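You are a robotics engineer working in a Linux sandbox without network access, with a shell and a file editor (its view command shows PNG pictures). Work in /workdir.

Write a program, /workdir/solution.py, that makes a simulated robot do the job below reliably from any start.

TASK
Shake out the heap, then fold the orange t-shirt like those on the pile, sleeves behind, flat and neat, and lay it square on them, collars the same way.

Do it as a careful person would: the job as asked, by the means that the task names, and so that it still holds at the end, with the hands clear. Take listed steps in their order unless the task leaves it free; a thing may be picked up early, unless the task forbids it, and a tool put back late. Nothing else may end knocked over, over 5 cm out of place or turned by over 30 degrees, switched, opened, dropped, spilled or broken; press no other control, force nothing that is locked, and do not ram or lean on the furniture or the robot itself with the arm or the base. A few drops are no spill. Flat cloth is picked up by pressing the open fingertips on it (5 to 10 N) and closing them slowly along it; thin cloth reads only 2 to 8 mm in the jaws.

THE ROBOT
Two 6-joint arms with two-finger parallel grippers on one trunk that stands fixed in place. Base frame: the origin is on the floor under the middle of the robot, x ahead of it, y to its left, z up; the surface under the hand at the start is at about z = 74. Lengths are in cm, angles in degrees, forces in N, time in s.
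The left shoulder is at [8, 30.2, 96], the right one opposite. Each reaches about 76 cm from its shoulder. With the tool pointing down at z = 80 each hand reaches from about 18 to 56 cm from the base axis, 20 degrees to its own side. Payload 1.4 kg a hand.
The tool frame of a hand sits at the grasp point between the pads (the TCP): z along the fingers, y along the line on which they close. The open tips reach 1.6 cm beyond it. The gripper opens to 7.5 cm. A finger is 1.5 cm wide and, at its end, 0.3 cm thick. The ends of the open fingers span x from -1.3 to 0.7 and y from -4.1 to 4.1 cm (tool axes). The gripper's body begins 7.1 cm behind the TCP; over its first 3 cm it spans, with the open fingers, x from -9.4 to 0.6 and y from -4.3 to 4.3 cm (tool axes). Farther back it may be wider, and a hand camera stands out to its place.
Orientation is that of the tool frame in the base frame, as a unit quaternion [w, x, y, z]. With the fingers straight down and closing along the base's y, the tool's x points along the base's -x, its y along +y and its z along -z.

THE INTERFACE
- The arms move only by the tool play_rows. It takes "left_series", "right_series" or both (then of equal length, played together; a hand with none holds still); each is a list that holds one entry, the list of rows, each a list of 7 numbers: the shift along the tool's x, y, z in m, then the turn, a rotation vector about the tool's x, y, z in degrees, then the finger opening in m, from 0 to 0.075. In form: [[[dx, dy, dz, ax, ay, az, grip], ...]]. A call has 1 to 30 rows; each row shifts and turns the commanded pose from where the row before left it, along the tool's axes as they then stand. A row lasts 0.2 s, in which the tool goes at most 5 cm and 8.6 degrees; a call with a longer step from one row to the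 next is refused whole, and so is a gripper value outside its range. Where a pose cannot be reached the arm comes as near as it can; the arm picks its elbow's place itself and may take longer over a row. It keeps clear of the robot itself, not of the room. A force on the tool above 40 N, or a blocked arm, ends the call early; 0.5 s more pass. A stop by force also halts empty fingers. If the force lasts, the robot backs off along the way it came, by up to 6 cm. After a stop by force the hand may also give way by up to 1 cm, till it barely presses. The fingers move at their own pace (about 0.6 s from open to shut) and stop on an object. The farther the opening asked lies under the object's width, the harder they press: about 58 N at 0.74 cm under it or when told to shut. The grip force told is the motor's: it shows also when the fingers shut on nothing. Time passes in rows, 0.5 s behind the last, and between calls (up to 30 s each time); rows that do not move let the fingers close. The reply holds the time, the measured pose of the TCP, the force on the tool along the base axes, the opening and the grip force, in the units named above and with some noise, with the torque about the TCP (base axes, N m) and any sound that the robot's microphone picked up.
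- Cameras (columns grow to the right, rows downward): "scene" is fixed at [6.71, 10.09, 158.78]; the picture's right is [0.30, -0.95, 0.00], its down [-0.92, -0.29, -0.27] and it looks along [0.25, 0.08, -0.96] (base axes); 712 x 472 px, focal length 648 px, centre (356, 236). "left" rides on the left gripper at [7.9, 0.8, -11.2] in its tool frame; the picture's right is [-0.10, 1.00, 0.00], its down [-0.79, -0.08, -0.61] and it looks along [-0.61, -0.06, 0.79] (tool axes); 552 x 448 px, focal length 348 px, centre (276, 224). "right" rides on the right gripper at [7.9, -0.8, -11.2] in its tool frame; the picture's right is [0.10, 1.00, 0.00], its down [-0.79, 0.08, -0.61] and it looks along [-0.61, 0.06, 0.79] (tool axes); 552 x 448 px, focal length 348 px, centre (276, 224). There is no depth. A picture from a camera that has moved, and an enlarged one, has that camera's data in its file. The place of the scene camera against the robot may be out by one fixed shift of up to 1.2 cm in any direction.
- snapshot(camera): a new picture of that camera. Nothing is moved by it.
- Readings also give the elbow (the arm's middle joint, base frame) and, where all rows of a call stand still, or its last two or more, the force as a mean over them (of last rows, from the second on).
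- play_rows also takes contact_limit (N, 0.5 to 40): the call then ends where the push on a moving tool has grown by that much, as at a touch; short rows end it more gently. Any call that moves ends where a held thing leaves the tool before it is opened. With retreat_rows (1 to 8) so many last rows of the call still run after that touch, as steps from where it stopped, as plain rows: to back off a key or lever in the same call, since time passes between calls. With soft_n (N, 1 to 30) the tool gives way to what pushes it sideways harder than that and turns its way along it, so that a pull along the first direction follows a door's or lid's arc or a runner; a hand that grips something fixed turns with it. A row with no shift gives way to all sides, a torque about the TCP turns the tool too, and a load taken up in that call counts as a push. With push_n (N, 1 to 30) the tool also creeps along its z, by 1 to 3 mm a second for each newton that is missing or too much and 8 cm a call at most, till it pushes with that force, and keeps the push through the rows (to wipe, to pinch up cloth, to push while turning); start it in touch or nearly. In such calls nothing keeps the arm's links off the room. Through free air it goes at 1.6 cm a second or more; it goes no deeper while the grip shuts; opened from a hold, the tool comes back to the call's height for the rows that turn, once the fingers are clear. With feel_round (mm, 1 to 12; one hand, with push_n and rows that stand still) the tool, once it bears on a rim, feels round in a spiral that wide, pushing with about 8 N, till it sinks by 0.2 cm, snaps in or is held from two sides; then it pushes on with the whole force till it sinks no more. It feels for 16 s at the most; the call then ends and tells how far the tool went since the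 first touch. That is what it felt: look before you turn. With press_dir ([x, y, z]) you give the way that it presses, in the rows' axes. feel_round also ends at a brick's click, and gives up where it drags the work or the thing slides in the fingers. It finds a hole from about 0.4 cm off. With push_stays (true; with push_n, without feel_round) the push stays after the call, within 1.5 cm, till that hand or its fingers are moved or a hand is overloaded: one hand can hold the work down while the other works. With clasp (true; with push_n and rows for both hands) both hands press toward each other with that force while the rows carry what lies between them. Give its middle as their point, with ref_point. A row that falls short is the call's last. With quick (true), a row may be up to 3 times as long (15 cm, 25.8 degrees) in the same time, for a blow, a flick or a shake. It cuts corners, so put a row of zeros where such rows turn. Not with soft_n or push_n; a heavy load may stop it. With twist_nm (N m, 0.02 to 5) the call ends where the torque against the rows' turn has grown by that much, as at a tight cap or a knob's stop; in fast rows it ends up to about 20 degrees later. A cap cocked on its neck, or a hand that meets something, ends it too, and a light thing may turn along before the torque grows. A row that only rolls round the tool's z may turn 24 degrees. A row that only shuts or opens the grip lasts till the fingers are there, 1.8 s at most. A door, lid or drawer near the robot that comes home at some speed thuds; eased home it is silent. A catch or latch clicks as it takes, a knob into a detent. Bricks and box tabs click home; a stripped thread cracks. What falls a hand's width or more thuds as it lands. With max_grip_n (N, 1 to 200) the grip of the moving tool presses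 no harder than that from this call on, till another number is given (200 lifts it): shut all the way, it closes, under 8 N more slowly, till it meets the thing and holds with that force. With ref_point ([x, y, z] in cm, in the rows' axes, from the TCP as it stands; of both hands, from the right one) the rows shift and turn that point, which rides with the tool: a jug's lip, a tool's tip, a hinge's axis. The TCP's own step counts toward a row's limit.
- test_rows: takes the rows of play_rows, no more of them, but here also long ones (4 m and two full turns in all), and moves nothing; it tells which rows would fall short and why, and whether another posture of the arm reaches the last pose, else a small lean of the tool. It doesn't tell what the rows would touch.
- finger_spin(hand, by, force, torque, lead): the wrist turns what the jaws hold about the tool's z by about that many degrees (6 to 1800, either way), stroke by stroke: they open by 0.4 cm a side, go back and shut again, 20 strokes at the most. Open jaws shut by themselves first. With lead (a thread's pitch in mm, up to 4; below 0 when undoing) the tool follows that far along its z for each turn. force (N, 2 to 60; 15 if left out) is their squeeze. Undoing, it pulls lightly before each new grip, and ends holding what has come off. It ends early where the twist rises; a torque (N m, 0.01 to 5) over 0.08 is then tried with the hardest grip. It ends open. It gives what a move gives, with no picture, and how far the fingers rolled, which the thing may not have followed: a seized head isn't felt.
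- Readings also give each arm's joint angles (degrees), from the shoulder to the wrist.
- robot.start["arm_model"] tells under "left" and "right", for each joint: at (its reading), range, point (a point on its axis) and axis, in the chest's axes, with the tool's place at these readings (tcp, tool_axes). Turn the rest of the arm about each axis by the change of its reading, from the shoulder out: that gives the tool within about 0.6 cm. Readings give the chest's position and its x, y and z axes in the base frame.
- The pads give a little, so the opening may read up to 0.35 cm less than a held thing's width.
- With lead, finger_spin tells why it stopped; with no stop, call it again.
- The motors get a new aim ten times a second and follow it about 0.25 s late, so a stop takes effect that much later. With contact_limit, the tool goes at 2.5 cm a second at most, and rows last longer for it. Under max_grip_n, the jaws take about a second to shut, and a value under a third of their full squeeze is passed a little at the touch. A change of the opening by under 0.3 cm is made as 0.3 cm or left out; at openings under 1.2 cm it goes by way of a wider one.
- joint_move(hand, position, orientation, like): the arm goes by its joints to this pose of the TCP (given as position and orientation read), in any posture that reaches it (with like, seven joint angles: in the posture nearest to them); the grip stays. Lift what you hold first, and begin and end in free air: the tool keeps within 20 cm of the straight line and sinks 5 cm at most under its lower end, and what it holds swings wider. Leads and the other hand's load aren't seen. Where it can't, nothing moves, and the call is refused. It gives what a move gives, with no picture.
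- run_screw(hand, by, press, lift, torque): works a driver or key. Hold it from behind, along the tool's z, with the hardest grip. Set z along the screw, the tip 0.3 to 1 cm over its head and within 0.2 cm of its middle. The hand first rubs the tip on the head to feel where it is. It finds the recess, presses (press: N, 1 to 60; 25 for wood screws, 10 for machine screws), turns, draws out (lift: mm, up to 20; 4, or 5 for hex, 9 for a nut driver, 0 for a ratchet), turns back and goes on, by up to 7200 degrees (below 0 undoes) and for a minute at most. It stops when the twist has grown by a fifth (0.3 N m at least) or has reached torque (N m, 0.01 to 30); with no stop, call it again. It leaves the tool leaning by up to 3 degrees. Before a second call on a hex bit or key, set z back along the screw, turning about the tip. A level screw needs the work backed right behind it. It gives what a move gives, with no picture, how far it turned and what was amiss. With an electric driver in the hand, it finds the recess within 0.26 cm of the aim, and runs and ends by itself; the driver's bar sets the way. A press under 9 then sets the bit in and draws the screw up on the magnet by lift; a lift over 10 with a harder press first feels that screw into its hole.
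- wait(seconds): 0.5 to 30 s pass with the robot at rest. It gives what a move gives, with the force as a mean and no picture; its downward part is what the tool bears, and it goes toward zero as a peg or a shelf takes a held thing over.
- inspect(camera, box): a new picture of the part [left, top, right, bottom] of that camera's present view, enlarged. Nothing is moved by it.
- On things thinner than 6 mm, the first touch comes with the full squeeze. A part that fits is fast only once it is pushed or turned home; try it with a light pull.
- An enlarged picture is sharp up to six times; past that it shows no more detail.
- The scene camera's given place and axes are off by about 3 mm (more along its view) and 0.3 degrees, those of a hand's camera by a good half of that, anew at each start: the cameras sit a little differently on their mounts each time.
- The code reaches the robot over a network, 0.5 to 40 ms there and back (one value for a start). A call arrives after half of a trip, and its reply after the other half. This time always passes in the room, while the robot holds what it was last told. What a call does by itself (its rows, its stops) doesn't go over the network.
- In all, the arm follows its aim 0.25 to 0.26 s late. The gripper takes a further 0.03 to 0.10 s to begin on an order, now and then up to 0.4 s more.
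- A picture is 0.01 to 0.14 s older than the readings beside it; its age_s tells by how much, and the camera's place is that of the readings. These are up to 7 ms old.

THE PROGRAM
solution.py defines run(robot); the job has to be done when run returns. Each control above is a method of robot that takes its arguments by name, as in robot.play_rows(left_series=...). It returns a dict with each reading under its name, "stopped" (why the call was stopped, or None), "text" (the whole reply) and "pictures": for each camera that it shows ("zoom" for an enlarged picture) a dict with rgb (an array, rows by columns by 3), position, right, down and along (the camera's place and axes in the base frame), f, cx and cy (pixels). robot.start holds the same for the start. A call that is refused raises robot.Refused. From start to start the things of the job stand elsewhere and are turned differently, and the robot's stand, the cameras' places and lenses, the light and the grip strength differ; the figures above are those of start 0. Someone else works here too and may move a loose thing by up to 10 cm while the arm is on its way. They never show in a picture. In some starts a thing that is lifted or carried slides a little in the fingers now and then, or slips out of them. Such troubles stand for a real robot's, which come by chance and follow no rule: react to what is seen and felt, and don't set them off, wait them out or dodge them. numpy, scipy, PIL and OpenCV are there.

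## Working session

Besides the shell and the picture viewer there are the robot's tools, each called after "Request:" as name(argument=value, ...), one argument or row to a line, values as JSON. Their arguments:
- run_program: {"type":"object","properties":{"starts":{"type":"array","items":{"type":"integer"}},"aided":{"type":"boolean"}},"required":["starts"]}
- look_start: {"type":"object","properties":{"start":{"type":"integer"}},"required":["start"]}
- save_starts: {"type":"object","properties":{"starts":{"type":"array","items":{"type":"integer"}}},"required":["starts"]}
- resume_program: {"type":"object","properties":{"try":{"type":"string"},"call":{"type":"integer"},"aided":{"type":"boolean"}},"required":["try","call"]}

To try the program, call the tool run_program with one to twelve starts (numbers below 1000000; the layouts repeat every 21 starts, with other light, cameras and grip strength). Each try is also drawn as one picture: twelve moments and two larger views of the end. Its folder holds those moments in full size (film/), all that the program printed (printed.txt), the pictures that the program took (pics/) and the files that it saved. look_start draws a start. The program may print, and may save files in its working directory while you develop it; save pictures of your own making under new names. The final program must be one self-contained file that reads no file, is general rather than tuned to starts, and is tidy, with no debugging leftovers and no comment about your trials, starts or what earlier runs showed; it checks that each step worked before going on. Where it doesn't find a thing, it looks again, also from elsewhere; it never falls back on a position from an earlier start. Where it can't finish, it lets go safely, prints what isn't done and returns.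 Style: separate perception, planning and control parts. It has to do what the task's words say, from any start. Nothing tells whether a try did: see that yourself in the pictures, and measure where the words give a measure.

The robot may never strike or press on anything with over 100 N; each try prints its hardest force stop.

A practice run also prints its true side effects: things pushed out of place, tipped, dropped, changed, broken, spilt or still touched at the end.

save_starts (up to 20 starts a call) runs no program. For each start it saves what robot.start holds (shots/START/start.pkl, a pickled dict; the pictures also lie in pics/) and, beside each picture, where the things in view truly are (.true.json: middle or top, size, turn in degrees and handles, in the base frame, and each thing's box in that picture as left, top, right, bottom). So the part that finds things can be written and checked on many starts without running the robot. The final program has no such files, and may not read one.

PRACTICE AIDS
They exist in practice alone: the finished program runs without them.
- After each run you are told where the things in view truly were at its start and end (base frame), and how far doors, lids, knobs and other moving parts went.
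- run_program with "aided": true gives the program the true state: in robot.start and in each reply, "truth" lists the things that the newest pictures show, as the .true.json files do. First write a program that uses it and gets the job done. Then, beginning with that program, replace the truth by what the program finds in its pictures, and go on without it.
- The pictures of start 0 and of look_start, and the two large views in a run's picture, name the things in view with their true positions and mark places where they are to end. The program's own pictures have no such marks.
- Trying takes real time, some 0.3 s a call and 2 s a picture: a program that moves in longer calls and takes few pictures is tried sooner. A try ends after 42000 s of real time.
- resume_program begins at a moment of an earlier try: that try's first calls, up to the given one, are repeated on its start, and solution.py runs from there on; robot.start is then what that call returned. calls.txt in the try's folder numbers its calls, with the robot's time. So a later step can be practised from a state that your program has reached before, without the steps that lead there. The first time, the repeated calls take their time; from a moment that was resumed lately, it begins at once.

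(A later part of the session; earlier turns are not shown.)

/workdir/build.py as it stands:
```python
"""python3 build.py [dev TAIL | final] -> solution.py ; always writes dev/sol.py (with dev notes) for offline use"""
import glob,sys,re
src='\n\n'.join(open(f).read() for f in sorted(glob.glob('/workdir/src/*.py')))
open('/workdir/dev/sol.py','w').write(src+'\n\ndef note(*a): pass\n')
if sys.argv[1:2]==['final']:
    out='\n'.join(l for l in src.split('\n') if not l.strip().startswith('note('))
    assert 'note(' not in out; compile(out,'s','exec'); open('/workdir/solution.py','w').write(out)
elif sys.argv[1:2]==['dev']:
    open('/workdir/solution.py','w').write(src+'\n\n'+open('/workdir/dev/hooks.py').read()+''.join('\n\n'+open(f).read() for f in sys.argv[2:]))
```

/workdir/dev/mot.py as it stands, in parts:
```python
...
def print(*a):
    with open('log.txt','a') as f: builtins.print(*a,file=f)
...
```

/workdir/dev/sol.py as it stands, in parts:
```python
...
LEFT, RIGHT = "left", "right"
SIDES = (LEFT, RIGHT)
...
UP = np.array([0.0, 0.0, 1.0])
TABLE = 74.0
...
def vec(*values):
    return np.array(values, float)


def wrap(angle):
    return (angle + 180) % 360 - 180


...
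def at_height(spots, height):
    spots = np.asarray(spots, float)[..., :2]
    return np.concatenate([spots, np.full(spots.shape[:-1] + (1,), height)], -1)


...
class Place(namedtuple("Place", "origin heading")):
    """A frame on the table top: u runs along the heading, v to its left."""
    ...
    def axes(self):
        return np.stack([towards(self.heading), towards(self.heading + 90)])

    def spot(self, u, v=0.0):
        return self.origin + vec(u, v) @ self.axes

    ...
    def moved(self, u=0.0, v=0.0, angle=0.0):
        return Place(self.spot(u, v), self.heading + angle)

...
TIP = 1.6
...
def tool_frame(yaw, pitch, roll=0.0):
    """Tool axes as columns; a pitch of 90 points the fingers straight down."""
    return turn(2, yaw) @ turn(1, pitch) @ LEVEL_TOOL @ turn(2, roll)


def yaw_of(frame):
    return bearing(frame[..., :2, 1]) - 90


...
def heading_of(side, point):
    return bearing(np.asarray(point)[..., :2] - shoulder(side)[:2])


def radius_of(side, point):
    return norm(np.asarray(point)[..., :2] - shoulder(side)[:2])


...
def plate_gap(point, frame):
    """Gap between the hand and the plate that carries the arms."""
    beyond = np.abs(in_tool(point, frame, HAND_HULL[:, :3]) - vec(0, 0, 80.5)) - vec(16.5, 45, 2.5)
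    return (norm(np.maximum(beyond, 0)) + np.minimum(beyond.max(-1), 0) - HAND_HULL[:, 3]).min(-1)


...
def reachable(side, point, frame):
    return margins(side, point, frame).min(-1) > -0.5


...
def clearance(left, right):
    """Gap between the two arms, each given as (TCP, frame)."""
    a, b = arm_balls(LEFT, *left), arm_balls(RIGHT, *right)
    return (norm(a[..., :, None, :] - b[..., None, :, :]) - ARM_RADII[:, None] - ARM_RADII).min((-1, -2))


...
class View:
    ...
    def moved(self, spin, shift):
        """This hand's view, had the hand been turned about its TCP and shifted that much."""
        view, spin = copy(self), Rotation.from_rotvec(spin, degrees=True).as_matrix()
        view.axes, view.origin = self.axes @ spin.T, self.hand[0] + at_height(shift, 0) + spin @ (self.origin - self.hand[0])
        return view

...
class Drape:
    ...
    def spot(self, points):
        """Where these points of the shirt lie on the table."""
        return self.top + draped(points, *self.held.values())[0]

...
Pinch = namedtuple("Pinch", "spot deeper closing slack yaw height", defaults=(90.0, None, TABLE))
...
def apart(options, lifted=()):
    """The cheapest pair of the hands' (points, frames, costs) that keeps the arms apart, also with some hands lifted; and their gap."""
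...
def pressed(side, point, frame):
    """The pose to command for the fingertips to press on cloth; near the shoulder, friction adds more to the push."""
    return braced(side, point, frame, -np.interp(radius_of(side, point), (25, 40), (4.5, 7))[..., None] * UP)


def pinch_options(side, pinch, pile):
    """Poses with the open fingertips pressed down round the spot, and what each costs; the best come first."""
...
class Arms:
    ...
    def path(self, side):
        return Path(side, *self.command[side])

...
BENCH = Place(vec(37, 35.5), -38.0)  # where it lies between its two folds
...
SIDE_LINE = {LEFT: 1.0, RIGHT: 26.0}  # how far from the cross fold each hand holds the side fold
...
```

```bash
cd /workdir; cat src/e_control.py
```

```text
# ------------------------------------------------------------------ control


class Arms:
    """Drives both hands and keeps track of what they were last told."""

    def __init__(self, robot):
        self.robot, self.state = robot, robot.start
        self.command = {side: (*self.pose(side), OPEN) for side in SIDES}
        self.adrift = set()  # hands whose commanded pose is known only roughly, as a move ended early

    def pose(self, side):
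        w, x, y, z = self.state[side + "_orientation"]
        return vec(*self.state[side + "_position"]), Rotation.from_quat([x, y, z, w]).as_matrix()

    def clock(self):
        return self.state["clock"] - self.robot.start["clock"]

    def gap(self, side):
        return self.state[side + "_finger_gap"]

    def holds(self, side):
        return self.command[side][2] == 0 and self.gap(side) > 0.07

    def holders(self):
        return [side for side in SIDES if self.holds(side)]

    def path(self, side):
        return Path(side, *self.command[side])

    def play(self, poses, **options):
        """Play one row for each (point, frame, grip); a call that ends early is a Trouble."""
        for first in range(0, len(next(iter(poses.values()))), 30):
            series, before = {}, dict(self.command)
            for side, steps in poses.items():
                rows = []
                for point, frame, grip in steps[first:first + 30]:
                    origin, axes, _ = self.command[side]
                    spin = Rotation.from_matrix(axes.T @ frame).as_rotvec(degrees=True)
                    rows.append([*map(float, axes.T @ (point - origin) / 100), *map(float, spin), round(float(grip), 4)])
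                    self.command[side] = (point, frame, grip)
                series[side + "_series"] = [rows]
            note("check", self, poses, first)
            try:
                self.state = self.robot.play_rows(**series, **options)
            except self.robot.Refused as refusal:
                self.command = before
                raise Trouble(f"a move was refused: {refusal}")
            note("moved", self, poses)
            if self.state["stopped"] or "out of reach" in self.state["text"]:
                for side in poses:
                    self.command[side] = (*self.pose(side), min(OPEN, self.gap(side) / 100) * (self.gap(side) > 1.5))
                    self.adrift.add(side)
                raise Trouble(f"a move ended early: {self.state['stopped'] or 'out of reach'}")

    def follow(self, paths, speed=4.6):
        """Play paths together at this many cm a row."""
        if speed > 5:
            self.play(sample_paths(list(paths), speed, 2 * speed), quick=True)
        else:
            self.play(sample_paths(list(paths), speed, 8))

    def travel(self, goals, grip=None, low=None):
        """Swing free hands to their poses, one after the other if they would meet; then straight down to low."""
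        plans = []
        for late in (None, *goals):
            paths = {}
            for side in SIDES:
                path = paths[side] = self.path(side)
                path.rise(TABLE + 3).rise(min(85, goals[side][0][2]) if side in goals else 0, fit=True)
                for its_turn in (side != late, side == late):
                    path.swing(*goals[side], grip) if its_turn and side in goals else path.stay(0)
            gap = clearance(*[(paths[side].points, paths[side].frames) for side in SIDES])[2 * len(Path.PARTS):].min()
            plans.append((gap, paths))
            if gap > 2.5:
                break
        paths = max(plans, key=lambda plan: plan[0])[1]
        if low is not None:
            for side in goals:
                paths[side].stay(0.7).line(*low[side], rows=2, fit=False)
        self.follow([paths[side] for side in goals], speed=8)

    def anchor(self, side):
        """Tell a hand in free air its pose anew, if that has become uncertain."""
        if side in self.adrift:
            point, frame, _ = self.command[side]
            x, y, z, w = Rotation.from_matrix(frame).as_quat().tolist()
            try:
                self.state = self.robot.joint_move(hand=side, position=point.tolist(), orientation=[w, x, y, z],
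                                                   like=list(self.state[side + "_joint angles"]))
            except self.robot.Refused:
                return
            note("anchored", side, self.pose(side)[0] - point, angle_between(self.pose(side)[1], frame))
            self.adrift.remove(side)

    def hover(self, poses, opening):
        """Bring the open fingers just over the poses at which they will pinch."""
        self.travel({side: (point + 8 * UP, frame) for side, (point, frame) in poses.items()}, opening,
                    {side: (point + 2 * UP, frame) for side, (point, frame) in poses.items()})

    def press_and_close(self, poses):
        """Press the open fingertips on the cloth and shut them slowly along it."""
        paths = []
        for side, (point, frame) in poses.items():
            point = point - at_height(0.4 * towards(heading_of(side, point)), 0)
            path = self.path(side).line(point + 1.8 * UP, frame, rows=1, fit=False).line(point, frame, rows=2, fit=False)
            paths.append(path.line(*pressed(side, point, frame), rows=3, fit=False).stay(1))
        rows = sample_paths(paths, 4.6, 8)
        for steps in rows.values():
            point, frame, opening = steps[-1]
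            grips = [*np.linspace(opening, 0.015, int(opening / 0.0075))[1:], 0, 0, 0]
            # The hand trembles a little, as rows at rest would each wait for the fingers.
            steps += [(point + (0.16 * (k % 2 == 0) + 0.3 * k / len(grips)) * UP, frame, grip) for k, grip in enumerate(grips)]
        self.play(rows)

    def let_go(self, sides=SIDES):
        """Open the fingers a little, then lift them off the cloth."""
        paths = []
        for side in sides:
            path = self.path(side).stay(2, max(0.03, self.command[side][2]))
            back = np.clip(radius_of(side, path.end) - 60, 0, 5) * towards(heading_of(side, path.end))
            paths.append(path.line(path.end + at_height(-back, np.clip(110 - path.end[2], 0, 7))))
        if paths:
            self.follow(paths)

    def span(self):
        """How far apart the hands' fingertips are."""
        left, right = (self.pose(side)[0] + TIP * self.command[side][1][:, 2] for side in SIDES)
        return norm(left - right)

    def ridge(self, heading):
        """The ridge that the hands hold now, if it faces this way."""
        return Ridge(self.span() / 2, tuple(wrap(yaw_of(self.command[side][1]) - heading) for side in SIDES))

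    def carry(self, ways, speed=4.6, rest=0):
        """Take what the hands hold through these poses, then rest some rows."""
        paths = []
        for side, poses in ways.items():
            path = self.path(side).rise(TABLE + 3)
            for pose in poses:
                path.line(*pose)
            paths.append(path.stay(rest))
        self.follow(paths, speed)

    def whip(self, ways):
        """Throw what the hands hold through these poses, one quick row for each."""
        rows = {side: [] for side in ways}
        for side, poses in ways.items():
            _, frame, grip = self.command[side]
            for point, wanted in poses:
                spin = Rotation.from_matrix(frame.T @ wanted).as_rotvec(degrees=True)
                frame = frame @ Rotation.from_rotvec(spin * min(1, 20 / max(norm(spin), 1e-6)), degrees=True).as_matrix()
                rows[side].append((point, frame, grip))
        self.play(rows, quick=True)

    def tauten(self, ridge, place, height):
        """Draw the hands apart till the cloth holds them back; gives the ridge at its own length."""
        while ridge.half < 41 and 2 * ridge.half - self.span() < 2.4:
            ridge = ridge.wider(3.6)
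            self.carry(ridge.way(place, [(0, height)]), speed=1.8)
        note("taut", 2 * ridge.half, self.span())
        return ridge.wider(-1.3 * (2 * ridge.half - self.span()))

    def _feel_table(self, point, frame):
        """Touch down with the right hand's shut fingertips; gives how far below their reading they really are."""
        point = point + (TABLE - in_tool(point, frame, SHUT_TIP)[:, 2].min()) * UP
        self.travel({RIGHT: (point + 13 * UP, frame)}, 0.0, {RIGHT: (point + 4 * UP, frame)})
        self.follow([self.path(RIGHT).line(*braced(RIGHT, point, frame, -1.5 * UP), rows=6, fit=False).stay(1)])
        sag = in_tool(*self.pose(RIGHT), SHUT_TIP)[:, 2].min() - TABLE
        note("sag", sag)
        return np.clip(sag, -0.3, 0.2)

    def push_pile(self, pile, push):
        """Push the pile by its board with the right hand, keeping the fingertips just off the table."""
        poses = push_poses(pile, push)
        point, frame, inward = poses[0]
        sag = self._feel_table(point - 4 * inward, frame)
        ways = [(point - 2.5 * inward, frame)] + [(point + inward * min(step, 1), frame)
                                                  for step, (point, frame, inward) in enumerate(poses)]
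        raised = 0.0
        for point, frame in ways:
            self.follow([self.path(RIGHT).line(point + (sag + raised) * UP, frame, rows=2, fit=False)], speed=1.8)
            note("step", raised, {RIGHT: self.pose(RIGHT)[0] - point - sag * UP})
            raised += 0.7 * np.clip(point[2] + sag - self.pose(RIGHT)[0][2], -0.7, 0.35)
        path, inward = self.path(RIGHT), poses[-1][2]
        self.follow([path.line(path.end - 3.5 * inward + 0.8 * UP, rows=2, fit=False).line(path.end - inward + 12 * UP)])


class Eyes:
    """Takes pictures, and remembers how each camera renders the table."""

    def __init__(self, robot, arms):
        self.robot, self.arms, self.wood_colours = robot, arms, {}
        self.wood_colours[LEFT] = View(robot.start["pictures"][LEFT], (*arms.pose(LEFT), arms.gap(LEFT))).wood_colour

    def _view(self, camera, picture):
        hand = (*self.arms.pose(camera), self.arms.gap(camera)) if camera in SIDES else None
        view = View(picture, hand, self.wood_colours.get(camera))
        self.wood_colours[camera] = view.wood_colour
        note("view", camera, picture, view)
        return view

    def glance(self, camera):
        return self._view(camera, self.robot.snapshot(camera=camera)["pictures"][camera])

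    def look(self, camera):
        """A view from a camera, and a closer, darker one where part of the table is burnt out."""
        views = [self.glance(camera)]
        box = views[0].burnt_box()
        if box:
            views.append(self._view(camera, self.robot.inspect(camera=camera, box=box)["pictures"]["zoom"]))
        return views

    def look_at(self, side, spots, wanted):
        """Views of some spots, above all the wanted ones, from a pose of the hand that is made for them."""
        self.arms.travel({side: viewpoint(side, spots, wanted, self.arms.command[OTHER[side]])}, 0.0)
        return self.look(side)

    def look_down(self, side, point):
        """Views from just above a point, where the slant of the hand's camera matters least."""
        frame = leaning(side, point + 8 * UP)
        self.arms.travel({side: (point + 8 * UP + at_height(2.5 * frame[:, 0], 0), frame)}, OPEN)
        return self.look(side)
```

```bash
cd /workdir; cat src/a_head.py src/b_kinematics.py; cat tmp/lp.py | head -60; cat tmp/feas.py
```

```text
"""Shake out a heaped t-shirt, fold it like those on the pile and lay it on them.

Lengths are in cm, angles in degrees and forces in N, all in the robot's base frame.
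"""
from collections import namedtuple
from copy import copy

import cv2
import numpy as np
from scipy import ndimage
from scipy.optimize import least_squares, minimize
from scipy.spatial.transform import Rotation

LEFT, RIGHT = "left", "right"
SIDES = (LEFT, RIGHT)
SIGN = {LEFT: 1.0, RIGHT: -1.0}
OTHER = {LEFT: RIGHT, RIGHT: LEFT}
UP = np.array([0.0, 0.0, 1.0])

TABLE = 74.0
TABLE_LEFT = 50.0  # the table reaches at least this far to the left
BOARD_SIZE = np.array([38.0, 31.0])
BOARD_TOP = 75.0
FOLDED_SIZE = np.array([37.2, 28.6])
PILE_TOP = 78.9
HEM_WIDTH = 46.4
HEM_TO_DOT = 46.7


class Trouble(Exception):
    """A step did not work out."""


def vec(*values):
    return np.array(values, float)


def wrap(angle):
    return (angle + 180) % 360 - 180


def norm(v):
    return np.linalg.norm(v, axis=-1)


def unit(v):
    return v / np.maximum(norm(v), 1e-9)[..., None]


def bearing(v):
    return np.degrees(np.arctan2(v[..., 1], v[..., 0]))


def towards(angle):
    return vec(np.cos(np.radians(angle)), np.sin(np.radians(angle)))


def turned(v, angle):
    return (turn(2, angle)[..., :2, :2] @ v[..., None])[..., 0]


def at_height(spots, height):
    spots = np.asarray(spots, float)[..., :2]
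    return np.concatenate([spots, np.full(spots.shape[:-1] + (1,), height)], -1)


def turn(axis, angle):
    """Rotation matrices about a coordinate axis."""
    a = np.radians(np.asarray(angle, float))
    i, j = (axis + 1) % 3, (axis + 2) % 3
    m = np.zeros(a.shape + (3, 3))
    m[..., axis, axis] = 1
    m[..., i, i] = m[..., j, j] = np.cos(a)
    m[..., j, i], m[..., i, j] = np.sin(a), -np.sin(a)
    return m


def angle_between(a, b):
    return np.degrees(np.arccos(np.clip(((a * b).sum((-1, -2)) - 1) / 2, -1, 1)))


class Place(namedtuple("Place", "origin heading")):
    """A frame on the table top: u runs along the heading, v to its left."""

    @property
    def axes(self):
        return np.stack([towards(self.heading), towards(self.heading + 90)])

    def spot(self, u, v=0.0):
        return self.origin + vec(u, v) @ self.axes

    def local(self, spots):
        return (np.asarray(spots)[..., :2] - self.origin) @ self.axes.T

    def moved(self, u=0.0, v=0.0, angle=0.0):
        return Place(self.spot(u, v), self.heading + angle)

    def grid(self, size, count):
        """Spots all over a rectangle of this size round the origin."""
        parts = np.linspace(-0.5, 0.5, count)
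        return np.array([self.spot(u * size[0], v * size[1]) for u in parts for v in parts])

    def outside(self, spots, size):
        """Signed distance from a rectangle of this size round the origin."""
        return (np.abs(self.local(spots)) - np.asarray(size) / 2).max(-1)
# ------------------------------------------------------------------ kinematics

TIP = 1.6
JOINT_RANGE = np.array([[-148, 173], [-88, 118], [2, 175], [-88, 88], [2, 178], [-118, 118]], float)
JOINT_GIVE = vec(0.72, 0.75, 0.7, 2.8, 4.5, 5.0)  # degrees per N m
JOINT_DRAG = vec(0.2, 1.0, 0.8, 0.7, 0.5, 0.5)  # degrees lost to friction
UPPER_ARM, FOREARM, WRIST_LINK = 26.4, np.hypot(24.5, 6.0), 7.4
FOREARM_BEND = np.degrees(np.arctan2(6.0, 24.5))
WRIST_TO_TCP = vec(4.4, 0.0, 16.63)
LEVEL_TOOL = np.array([[0, 0, 1], [0, 1, 0], [-1, 0, 0]], float)
# Balls (x, y, z, radius in the tool frame) that stand for the hand against fixed things and against the other arm.
HAND_HULL = np.array([[7.9, 0, -11.2, 3.2], [0, 3.8, 1, 1], [0, -3.8, 1, 1], [-1, 3.8, -7, 1.8], [-1, -3.8, -7, 1.8],
                      [-8, 3.5, -8, 1.8], [-8, -3.5, -8, 1.8], [-4.4, 0, -14, 3.8]])
HAND_BALLS = np.array([[9, 0, -12.5, 1], [0, 5, -0.8, 1], [0, -5, -0.8, 1], [-0.5, 5, -7.6, 1], [-0.5, -5, -7.6, 1],
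                       [-9.7, 3.9, -6.1, 1.1], [-9.7, -3.9, -6.1, 1.1], [-4.4, 0, -11, 2], [-4.4, 0, -16, 3.4],
                       [3, 0, -11, 0.5]])
ARM_RADII = np.concatenate([HAND_BALLS[:, 3], [3.5, 6.2, 5, 4, 3.5, 5.1, 5, 5, 5, 5]])


def tool_frame(yaw, pitch, roll=0.0):
    """Tool axes as columns; a pitch of 90 points the fingers straight down."""
    return turn(2, yaw) @ turn(1, pitch) @ LEVEL_TOOL @ turn(2, roll)


def yaw_of(frame):
    return bearing(frame[..., :2, 1]) - 90


def shoulder(side):
    return vec(6.0, 30.0 * SIGN[side], 96.0)


def heading_of(side, point):
    return bearing(np.asarray(point)[..., :2] - shoulder(side)[:2])


def radius_of(side, point):
    return norm(np.asarray(point)[..., :2] - shoulder(side)[:2])


def in_tool(point, frame, offsets):
    return point[..., None, :] + offsets @ np.swapaxes(frame, -1, -2)


def arm_chain(side, q):
    """Shoulder, elbow, wrist, hand and TCP positions and the tool frame for joint angles q."""
    s = -SIGN[side]
    yaw = turn(2, s * q[..., 0])
    root = shoulder(side) + yaw @ vec(2, 0, 0)
    elbow = root + yaw @ turn(1, q[..., 1]) @ vec(0, 0, UPPER_ARM)
    wrist = elbow + yaw @ turn(1, q[..., 1] + q[..., 2] - 90) @ vec(24.5, 0, 6)
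    link = yaw @ turn(1, q[..., 1] + q[..., 2] + q[..., 3] - 90)
    hand = wrist + link @ vec(WRIST_LINK, 0, 0)
    frame = link @ turn(2, -s * (q[..., 4] - 90)) @ turn(0, s * q[..., 5]) @ LEVEL_TOOL
    return np.stack([root, elbow, wrist, hand, hand + frame @ WRIST_TO_TCP], -2), frame


def solve_arm(side, point, frame):
    """Joint angles for a tool pose, and how much farther the arm could stretch."""
    s = -SIGN[side]
    hand = point - frame @ WRIST_TO_TCP - shoulder(side)
    yaw = bearing(hand)
    m = turn(2, -yaw) @ frame @ LEVEL_TOOL.T
    pitch = np.degrees(np.arctan2(-m[..., 2, 0], m[..., 0, 0]))
    swing = np.degrees(np.arcsin(np.clip(m[..., 1, 0], -1, 1)))
    m = turn(2, -swing) @ turn(1, -pitch) @ m
    roll = np.degrees(np.arctan2(m[..., 2, 1], m[..., 1, 1]))
    out = norm(hand[..., :2]) - 2 - WRIST_LINK * np.cos(np.radians(pitch))
    high = hand[..., 2] + WRIST_LINK * np.sin(np.radians(pitch))
    span = np.maximum(np.hypot(out, high), 1e-6)

    def corner(a, b, opposite):
        return np.degrees(np.arccos(np.clip((a ** 2 + b ** 2 - opposite ** 2) / (2 * a * b), -1, 1)))

    q2 = np.degrees(np.arctan2(out, high)) - corner(UPPER_ARM, span, FOREARM)
    q3 = 180 - corner(UPPER_ARM, FOREARM, span) + FOREARM_BEND
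    q = np.stack([s * yaw, q2, q3, wrap(pitch - (q2 + q3 - 90)), 90 - s * swing, s * roll], -1)
    return q, UPPER_ARM + FOREARM - span


def plate_gap(point, frame):
    """Gap between the hand and the plate that carries the arms."""
    beyond = np.abs(in_tool(point, frame, HAND_HULL[:, :3]) - vec(0, 0, 80.5)) - vec(16.5, 45, 2.5)
    return (norm(np.maximum(beyond, 0)) + np.minimum(beyond.max(-1), 0) - HAND_HULL[:, 3]).min(-1)


def margins(side, point, frame):
    """Room left at each joint limit and to the robot's own body and the table; negative where there is none."""
    q, slack = solve_arm(side, point, frame)
    hull, radius = in_tool(point, frame, HAND_HULL[:, :3]), HAND_HULL[:, 3]
    off = hull - shoulder(side)
    off[..., 2] = np.maximum(off[..., 2] - 2, 0)
    post = norm(off) - radius - 6.5
    chain, _ = arm_chain(side, q)
    root, bone = chain[..., :1, :], chain[..., 1:2, :] - chain[..., :1, :]
    along = np.clip(((hull - root) * bone).sum(-1, keepdims=True) / UPPER_ARM ** 2, 0, 1)
    upper = norm(hull - root - along * bone) - radius - 4.5
    table = (hull[..., 2] - radius - TABLE)[..., [0, 3, 4, 5, 6, 7]] + vec(0.8, 0, 0, 0, 0, 0)
    gaps = np.stack([slack - 0.2, plate_gap(point, frame), post.min(-1), upper.min(-1), table.min(-1) + 0.2], -1) - 0.5
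    return np.concatenate([np.minimum(q - JOINT_RANGE[:, 0], JOINT_RANGE[:, 1] - q) - 4, 3 * gaps], -1)


def reachable(side, point, frame):
    return margins(side, point, frame).min(-1) > -0.5


def fit_frames(side, points, frames):
    """Turn each frame as little as it takes to make its point reachable."""
    nudges = np.stack([turn(axis, 1.0) for axis in range(3)])
    for _ in range(30):
        now = margins(side, points, frames)
        short = np.maximum(-now, 0)
        if short.max() < 0.2:
            break
        slope = margins(side, points[:, None], nudges @ frames[:, None]) - now[:, None]
        slope = np.clip(slope, -4, 4) * (short > 0)[:, None]
        step = np.linalg.solve(slope @ np.swapaxes(slope, 1, 2) + 0.01 * np.eye(3), slope @ short[..., None])[..., 0]
        step *= np.minimum(1, 8 / np.maximum(norm(step), 1e-9))[:, None]
        frames = Rotation.from_rotvec(step, degrees=True).as_matrix() @ frames
    return frames


def fit_frame(side, point, frame):
    return fit_frames(side, np.asarray(point, float)[None], frame[None])[0]


def arm_balls(side, point, frame):
    q, _ = solve_arm(side, point, frame)
    chain, _ = arm_chain(side, q)
    root, elbow, wrist = (chain[..., k:k + 1, :] for k in range(3))
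    link = turn(2, -SIGN[side] * q[..., 0]) @ turn(1, q[..., 1] + q[..., 2] + q[..., 3] - 90)
    part = np.linspace(0, 1, 5)[:, None]
    return np.concatenate([in_tool(point, frame, HAND_BALLS[:, :3]), wrist + (link @ vec(7.9, 0, 6.7))[..., None, :],
                           elbow + part * (wrist - elbow), root + part[:4] * (elbow - root)], -2)


def clearance(left, right):
    """Gap between the two arms, each given as (TCP, frame)."""
    a, b = arm_balls(LEFT, *left), arm_balls(RIGHT, *right)
    return (norm(a[..., :, None, :] - b[..., None, :, :]) - ARM_RADII[:, None] - ARM_RADII).min((-1, -2))


def braced(side, point, frame, push):
    """The pose to command so that the soft arm rests at (point, frame) while its tool pushes with that force."""
    q, _ = solve_arm(side, point, frame)
    moved = arm_chain(side, q[..., None, :] + 0.01 * np.eye(6))[0][..., -1, :] - arm_chain(side, q)[0][..., -1:, :]
    torque = (moved @ push[..., None])[..., 0] / np.radians(1.0)
    chain, frame = arm_chain(side, q + JOINT_GIVE * torque + JOINT_DRAG * np.tanh(torque / 0.2))
    return chain[..., -1, :], frame
import sys,re; sys.path.insert(0,'/workdir/dev')
from sheet import *
ims=[]
for d in sorted(sum((glob.glob(f'/workdir/runs/{p}_start*') for p in sys.argv[1:]),[]),key=lambda d:int(d.split('start')[1])):
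    run=d.split('/')[-1]; L=open(d+'/log.txt').read().split('\n'); ck=pickle.load(open(d+'/ck.pkl','rb'))
    ks=[k for k,l in enumerate(L) if '[press_and_close<pinch<take_side_line' in l]
    if not ks: continue
    k=ks[0]; l=L[k]; call=int(l[1:].split()[0]); half=[x for x in L[:k] if x.strip().startswith('half')][-1]; w=list(map(float,re.findall(r'-?[\d.]+',half)))
    fold=Place(vec(*w[:2]),w[2]); top=Place(fold.spot(w[7],w[8]),w[6]).moved(-w[7])
    R=run_views(run); r=[r for r in R if call-3<=r['call']<call and r['camera']=='left' and 'pinch' in r][-1]
    t=float(re.search(r' t=([\d.]+)',l).group(1)); _,key,st=[c for c in ck if c[0]==t][0]; F=r['state']['command'][LEFT][1]; tip=vec(*key[:3])+TIP*F[:,2]
    pin,shift=r['pinch']; gap=re.findall(r' g([\d.]+)',l)[0]; e=re.search(r'l \[.*?\] (e\[.*?\]) \d+d (F\[.*?\])',l).groups()
    print(run[9:],'gap',gap,'want',top.local(pin[0]),'in fold frame',fold.local(pin[0]),'shift',shift@top.axes.T,'read',top.local(tip),'z %.1f'%tip[2],'yaw %.0f'%wrap(yaw_of(F)-top.heading),'lean',np.round(np.degrees(np.arcsin(F[:2,2]@top.axes.T))),*e)
    im,px=loc(r,top,74.5,(-6,10),(-26,-4),16)
    for s in (-1,1): cv2.drawMarker(im,px(*top.local(tip[:2]+s*3.5*F[:2,1])),(255,0,255),cv2.MARKER_CROSS,14,2)
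    cv2.line(im,px(0,-26),px(0,-4),(0,255,255),1)
    cv2.putText(im,run[9:]+' '+gap,(4,16),0,.6,(255,255,255),2); ims.append(im)
show(ims,5)
import sys; sys.path.insert(0,'/workdir/dev')
from off import *
pile=Place(vec(48,-20),-20.)
for dh in (-5,0,5):
  for du in (-3,-1.5,0):
    row=''
    for dv in range(-4,6):
        top=BENCH.moved(du,dv,dh); r=''
        for side, closing, slack in ((LEFT, 90, 25), (RIGHT, 100, 8)):
            try: c=pinch_options(side,Pinch(top.spot(SIDE_LINE[side], -14.3), 0, top.heading + closing, slack, top.heading),pile)[2][0]; r+='%3.0f'%c
            except Trouble: r+='  X'
        row+=r+' |'
    print(dh,du,row)
```

```bash
cd /workdir; python3 build.py; cat > tmp/lp2.py <<'E'
import sys; sys.path.insert(0,'/workdir/dev')
from off import *
pile=Place(vec(48,-20),-20.)
for du,dv,dh in ((0,0,0),(-1.5,0,0),(-1.5,2,0),(-1.5,-2,0),(-1.5,0,3),(-1.5,0,-3)):
    top=BENCH.moved(du,dv,dh)
    P={side:Pinch(top.spot(SIDE_LINE[side], -14.3), 0, top.heading + closing, slack, top.heading) for side, closing, slack in ((LEFT, 90, 25), (RIGHT, 100, 8))}
    o={s:pinch_options(s,P[s],pile) for s in SIDES}
    print(du,dv,dh,'spot',P[LEFT].spot.round(1),'r',radius_of(LEFT,P[LEFT].spot).round(1),'head',heading_of(LEFT,P[LEFT].spot).round(0))
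    for s in SIDES:
        print('  ',s,[(int(wrap(yaw_of(f)-top.heading)),int(round(np.degrees(np.arccos(-f[2,2]))*np.sign(f[:2,2]@top.axes[0]))),round(c,1)) for p,f,c in list(zip(*o[s]))[:8]])
    ch,gap=apart(o,P)
    print('   chosen',{s:int(wrap(yaw_of(ch[s][1])-top.heading)) for s in SIDES},gap.round(1))
E
python3 tmp/lp2.py; python3 tmp/lp.py 054 2>&1 | cut -c1-260
```

```text
0 0 0 spot [29.  23.6] r 23.9 head -16.0
   left [(-2, 0, np.float64(5.0)), (7, 0, np.float64(9.0)), (-2, 8, np.float64(9.5)), (-2, -8, np.float64(9.5)), (7, -8, np.float64(13.5)), (-2, -15, np.float64(14.0)), (-12, 0, np.float64(16.0)), (7, -15, np.float64(18.0))]
   right [(24, 30, np.float64(50.6)), (24, 38, np.float64(55.1)), (34, 30, np.float64(109.6)), (34, 38, np.float64(114.1)), (-165, 30, np.float64(179.5))]
   chosen {'left': 17, 'right': 24} 3.4
-1.5 0 0 spot [27.8 24.5] r 22.5 head -14.0
   left [(-1, 0, np.float64(3.6)), (-1, -8, np.float64(8.1)), (8, 0, np.float64(10.4)), (-1, -15, np.float64(12.6)), (-11, 0, np.float64(14.6)), (8, -8, np.float64(14.9)), (-1, -23, np.float64(17.1)), (-11, 8, np.float64(19.1))]
   right [(26, 30, np.float64(59.5)), (26, 38, np.float64(64.0)), (36, 30, np.float64(118.5)), (36, 38, np.float64(123.0)), (-163, 23, np.float64(175.0)), (-163, 30, np.float64(179.5))]
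   chosen {'left': 18, 'right': 26} 3.5
-1.5 2 0 spot [29.  26.1] r 23.4 head -10.0
   left [(3, 0, np.float64(5.9)), (-6, 0, np.float64(10.1)), (3, 8, np.float64(10.4)), (3, -8, np.float64(10.4)), (-6, -8, np.float64(14.6)), (-6, 8, np.float64(14.6)), (3, -15, np.float64(14.9)), (13, 0, np.float64(14.9))]
   right [(26, 38, np.float64(65.7)), (36, 38, np.float64(124.7))]
   chosen {'left': 3, 'right': 26} 3.2
-1.5 -2 0 spot [26.6 23. ] r 21.7 head -19.0
   left [(4, 0, np.float64(5.6)), (-5, 0, np.float64(8.4)), (4, -8, np.float64(10.1)), (-5, -8, np.float64(12.9)), (4, -15, np.float64(14.6)), (-5, -15, np.float64(17.4)), (14, -8, np.float64(19.1)), (4, -23, np.float64(19.1))]
   right [(16, 30, np.float64(30.5)), (16, 38, np.float64(35.0)), (26, 23, np.float64(53.1)), (26, 30, np.float64(57.6)), (26, 38, np.float64(62.1)), (36, 23, np.float64(112.1)), (36, 30, np.float64(116.6)), (36, 38, np.float64(121.1))]
   chosen {'left': 14, 'right': 26} 3.9
-1.5 0 3 spot [28.4 24.1] r 23.2 head -15.0
   left [(5, 0, np.float64(6.9)), (-4, 0, np.float64(7.1)), (5, -8, np.float64(11.4)), (-4, -8, np.float64(11.6)), (-4, 8, np.float64(11.6)), (5, -15, np.float64(15.9)), (15, 0, np.float64(15.9)), (-4, -15, np.float64(16.1))]
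   right [(22, 38, np.float64(43.7)), (32, 30, np.float64(97.6)), (32, 38, np.float64(102.1))]
   chosen {'left': -24, 'right': 22} 3.4
-1.5 0 -3 spot [27.2 25. ] r 21.8 head -13.0
   left [(2, 0, np.float64(5.2)), (2, -8, np.float64(9.7)), (-7, 0, np.float64(10.8)), (12, 0, np.float64(14.2)), (2, -15, np.float64(14.2)), (-7, -8, np.float64(15.3)), (2, -23, np.float64(18.7)), (12, -8, np.float64(18.7))]
   right [(19, 30, np.float64(34.4)), (19, 38, np.float64(38.9)), (29, 30, np.float64(81.0)), (29, 38, np.float64(85.5)), (-160, 15, np.float64(170.5)), (-160, 23, np.float64(175.0)), (-160, 30, np.float64(179.5))]
   chosen {'left': -27, 'right': 19} 4.1
101 gap 0.82 want [  1.  -14.3] in fold frame [  1.5 -13.3] shift [-0.2  0.5] read [  1.5 -14.8] z 74.3 yaw -3 lean [ 7. -0.] e[ 2.6 -0.9  0.8] F[ 2 -1  5]
102 gap 0.63 want [  1.  -14.3] in fold frame [  1.8 -13.2] shift [ 1.  -0.3] read [  0.9 -13.5] z 74.3 yaw -20 lean [14. -5.] e[ 2.7 -0.2  0.7] F[0 0 5]
103 gap 0.31 want [  1.  -14.3] in fold frame [  0.4 -14.1] shift [-0.4 -0. ] read [  1.9 -13.3] z 74.6 yaw -27 lean [13. -7.] e[ 3.3 -0.   1. ] F[2 1 8]
107 gap 0.41 want [  1.  -14.3] in fold frame [  1.4 -14.5] shift [-1.1  0.2] read [  3.4 -13.2] z 74.7 yaw -21 lean [14. -5.] e[ 4.2 -0.5  1.3] F[1 1 8]
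109 gap 0.43 want [  1.  -14.3] in fold frame [  0.7 -15.4] shift [-0.5  0.1] read [  2.  -13.3] z 74.5 yaw -22 lean [ 7. -3.] e[ 3.4 -0.2  0.9] F[ 1 -1  9]
111 gap 0.27 want [  1.  -14.3] in fold frame [  1.4 -13.9] shift [0.6 0.4] read [  0.7 -13.5] z 74.5 yaw 19 lean [0. 0.] e[ 3.3 -0.1  1. ] F[ 1  1 11]
```

```bash
cd /workdir; cat > tmp/lp3.py <<'E'
import sys; sys.path.insert(0,'/workdir/dev')
from off import *
pile=Place(vec(48,-20),-20.)
for du,dv,dh in ((0,0,0),(-1.5,0,0),(-1.5,2,0),(-1.5,-2,0),(-1.5,0,3),(-1.5,0,-3)):
  for ul in (1.0,2.0):
    top=BENCH.moved(du,dv,dh)
    P={side:Pinch(top.spot(u, -14.3), 0, top.heading + closing, slack, top.heading) for side, u, closing, slack in ((LEFT, ul, 90, 25), (RIGHT, 26, 100, 8))}
    p,f,c=[x[0] for x in pinch_options(RIGHT,P[RIGHT],pile)]
    print(du,dv,dh,'ul',ul,'right yaw',int(wrap(yaw_of(f)-top.heading)))
    for pitch in (90,82.5,75,67.5):
        row=''
        for y in (-20,-10,0,10,20):
            F=tool_frame(top.heading+y,pitch); q=at_height(P[LEFT].spot,TABLE)-TIP*F[:,2]
            ok=reachable(LEFT,q-UP,F)&reachable(LEFT,q+5*UP,F); pg=plate_gap(*pressed(LEFT,q,F))
            row+=' %4.1f/%4.1f%s'%(clearance((q,F),(p,f)),clearance(pressed(LEFT,q,F),pressed(RIGHT,p,f)),' ' if ok and pg>0.9 else 'X')
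        print('    ',pitch,row)
E
python3 tmp/lp3.py
```

```text
0 0 0 ul 1.0 right yaw 24
     90   1.7/ 2.9   0.6/ 2.7   0.9/ 3.4   2.2/ 4.0   3.6/ 4.2 
     82.5   2.8/ 4.6   1.9/ 4.2   1.8/ 4.5   2.6/ 5.4X  3.9/ 6.3X
     75   4.2/ 6.3   3.4/ 5.9X  3.2/ 5.8X  3.5/ 6.3X  4.4/ 7.1X
     67.5   5.8/ 7.9   5.0/ 7.4X  4.7/ 7.2X  4.7/ 7.4X  5.1/ 7.8X
0 0 0 ul 2.0 right yaw 24
     90   0.7/ 2.1  -0.3/ 2.1   0.4/ 2.9   2.0/ 2.9   2.6/ 3.2 
     82.5   1.9/ 3.8   1.0/ 3.6   1.1/ 4.0   2.2/ 5.0   3.7/ 5.4X
     75   3.3/ 5.5   2.6/ 5.1   2.4/ 5.2X  2.9/ 5.8X  3.9/ 6.7X
     67.5   4.9/ 7.1   4.2/ 6.7X  3.9/ 6.6X  4.0/ 6.8X  4.5/ 7.3X
-1.5 0 0 ul 1.0 right yaw 26
     90   1.8/ 3.2   0.9/ 3.1   1.2/ 3.8   2.6/ 3.9   3.6/ 4.2 
     82.5   3.0/ 4.9   2.2/ 4.6   2.2/ 4.9X  3.0/ 5.8X  4.3/ 6.5X
     75   4.4/ 6.6   3.7/ 6.2X  3.5/ 6.2X  3.8/ 6.7X  4.7/ 7.5X
     67.5   6.0/ 8.2X  5.3/ 7.7X  4.9/ 7.5X  5.0/ 7.7X  5.4/ 8.2X
-1.5 0 0 ul 2.0 right yaw 26
     90   0.8/ 2.4   0.0/ 2.5   0.8/ 2.9   2.3/ 2.9   2.5/ 3.2 
     82.5   2.0/ 4.1   1.3/ 3.9   1.5/ 4.4   2.6/ 5.3X  4.0/ 5.6X
     75   3.5/ 5.8   2.8/ 5.5X  2.7/ 5.6X  3.3/ 6.2X  4.3/ 7.1X
     67.5   5.0/ 7.4   4.4/ 7.0X  4.1/ 6.9X  4.3/ 7.1X  4.8/ 7.7X
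-1.5 2 0 ul 1.0 right yaw 26
     90   1.4/ 2.2   1.1/ 2.0   1.0/ 2.0   1.2/ 2.2   1.5/ 2.6 
     82.5   3.2/ 4.8   2.7/ 4.8   3.0/ 4.8   3.5/ 4.9X  3.6/ 5.1X
     75   4.8/ 7.5   4.3/ 7.4X  4.3/ 7.6X  4.8/ 7.6X  5.6/ 7.5X
     67.5   6.4/ 8.7   5.9/ 8.9X  5.7/ 8.8X  5.8/ 9.0X  6.4/ 8.8X
-1.5 2 0 ul 2.0 right yaw 26
     90   0.4/ 1.3   0.1/ 1.0  -0.0/ 1.0   0.1/ 1.2   0.5/ 1.6 
     82.5   2.4/ 3.8   2.1/ 3.8   2.4/ 3.8   2.4/ 3.9   2.6/ 4.1X
     75   4.0/ 6.5   3.6/ 6.6   3.8/ 6.7X  4.4/ 6.6X  5.0/ 6.6X
     67.5   5.6/ 7.8   5.2/ 8.1X  5.1/ 8.3X  5.3/ 8.0X  5.9/ 7.8X
-1.5 -2 0 ul 1.0 right yaw 16
     90   2.0/ 2.2   0.2/ 1.3  -1.0/ 1.5  -0.1/ 2.6X  1.7/ 3.7X
     82.5   2.8/ 3.9   1.3/ 3.1X  0.3/ 2.9X  0.5/ 3.5X  1.7/ 4.6X
     75   3.9/ 5.5X  2.7/ 4.7X  1.9/ 4.4X  1.8/ 4.6X  2.4/ 5.2X
     67.5   5.2/ 7.1X  4.3/ 6.4X  3.6/ 5.9X  3.2/ 5.9X  3.4/ 6.1X
-1.5 -2 0 ul 2.0 right yaw 16
     90   1.4/ 1.5  -0.4/ 0.7  -1.9/ 1.2  -0.1/ 2.5   1.7/ 2.8 
     82.5   2.0/ 3.1   0.5/ 2.4  -0.5/ 2.4X  0.1/ 3.1X  1.5/ 4.3X
     75   3.0/ 4.7X  1.9/ 4.0X  1.2/ 3.8X  1.2/ 4.1X  1.9/ 4.8X
     67.5   4.4/ 6.3X  3.4/ 5.6X  2.8/ 5.2X  2.5/ 5.2X  2.7/ 5.6X
-1.5 0 3 ul 1.0 right yaw 22
     90   1.4/ 1.5   0.5/ 1.9   1.0/ 1.8   1.1/ 1.9   1.3/ 2.2 
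     82.5   2.9/ 3.8   2.2/ 4.0   2.2/ 4.2X  3.0/ 4.5X  3.5/ 4.8X
     75   4.4/ 6.5   3.8/ 6.4X  3.6/ 6.4X  4.0/ 6.3X  4.8/ 6.2X
     67.5   5.9/ 8.6X  5.3/ 8.2X  5.1/ 8.1X  5.1/ 8.3X  5.6/ 8.0X
-1.5 0 3 ul 2.0 right yaw 22
     90   0.5/ 0.7   0.1/ 1.0   0.1/ 0.9   0.1/ 1.0   0.3/ 1.3 
     82.5   2.1/ 3.0   1.6/ 3.1   1.9/ 3.4   2.4/ 3.7X  2.5/ 3.9X
     75   3.7/ 5.6   3.1/ 5.5X  3.1/ 5.5X  3.6/ 5.4X  4.5/ 5.3X
     67.5   5.2/ 7.9   4.7/ 7.6X  4.5/ 7.6X  4.7/ 7.5X  5.2/ 7.1X
-1.5 0 -3 ul 1.0 right yaw 19
     90   1.7/ 2.6   0.1/ 1.9  -0.3/ 2.3   0.9/ 3.5   2.6/ 3.8 
     82.5   2.6/ 4.2   1.4/ 3.6   0.8/ 3.6X  1.4/ 4.3X  2.7/ 5.4X
     75   3.9/ 5.9   2.9/ 5.2X  2.3/ 5.0X  2.5/ 5.3X  3.2/ 6.0X
     67.5   5.3/ 7.5X  4.5/ 6.8X  3.9/ 6.5X  3.8/ 6.5X  4.1/ 6.8X
-1.5 0 -3 ul 2.0 right yaw 19
     90   0.9/ 1.8  -0.8/ 1.3  -0.9/ 2.0   0.8/ 2.5   1.9/ 2.8 
     82.5   1.7/ 3.5   0.5/ 2.9   0.1/ 3.1X  1.0/ 3.9X  2.4/ 5.1X
     75   3.0/ 5.1   2.0/ 4.5X  1.6/ 4.4X  1.9/ 4.8X  2.7/ 5.6X
     67.5   4.5/ 6.7X  3.6/ 6.1X  3.1/ 5.8X  3.1/ 5.9X  3.5/ 6.3X
```

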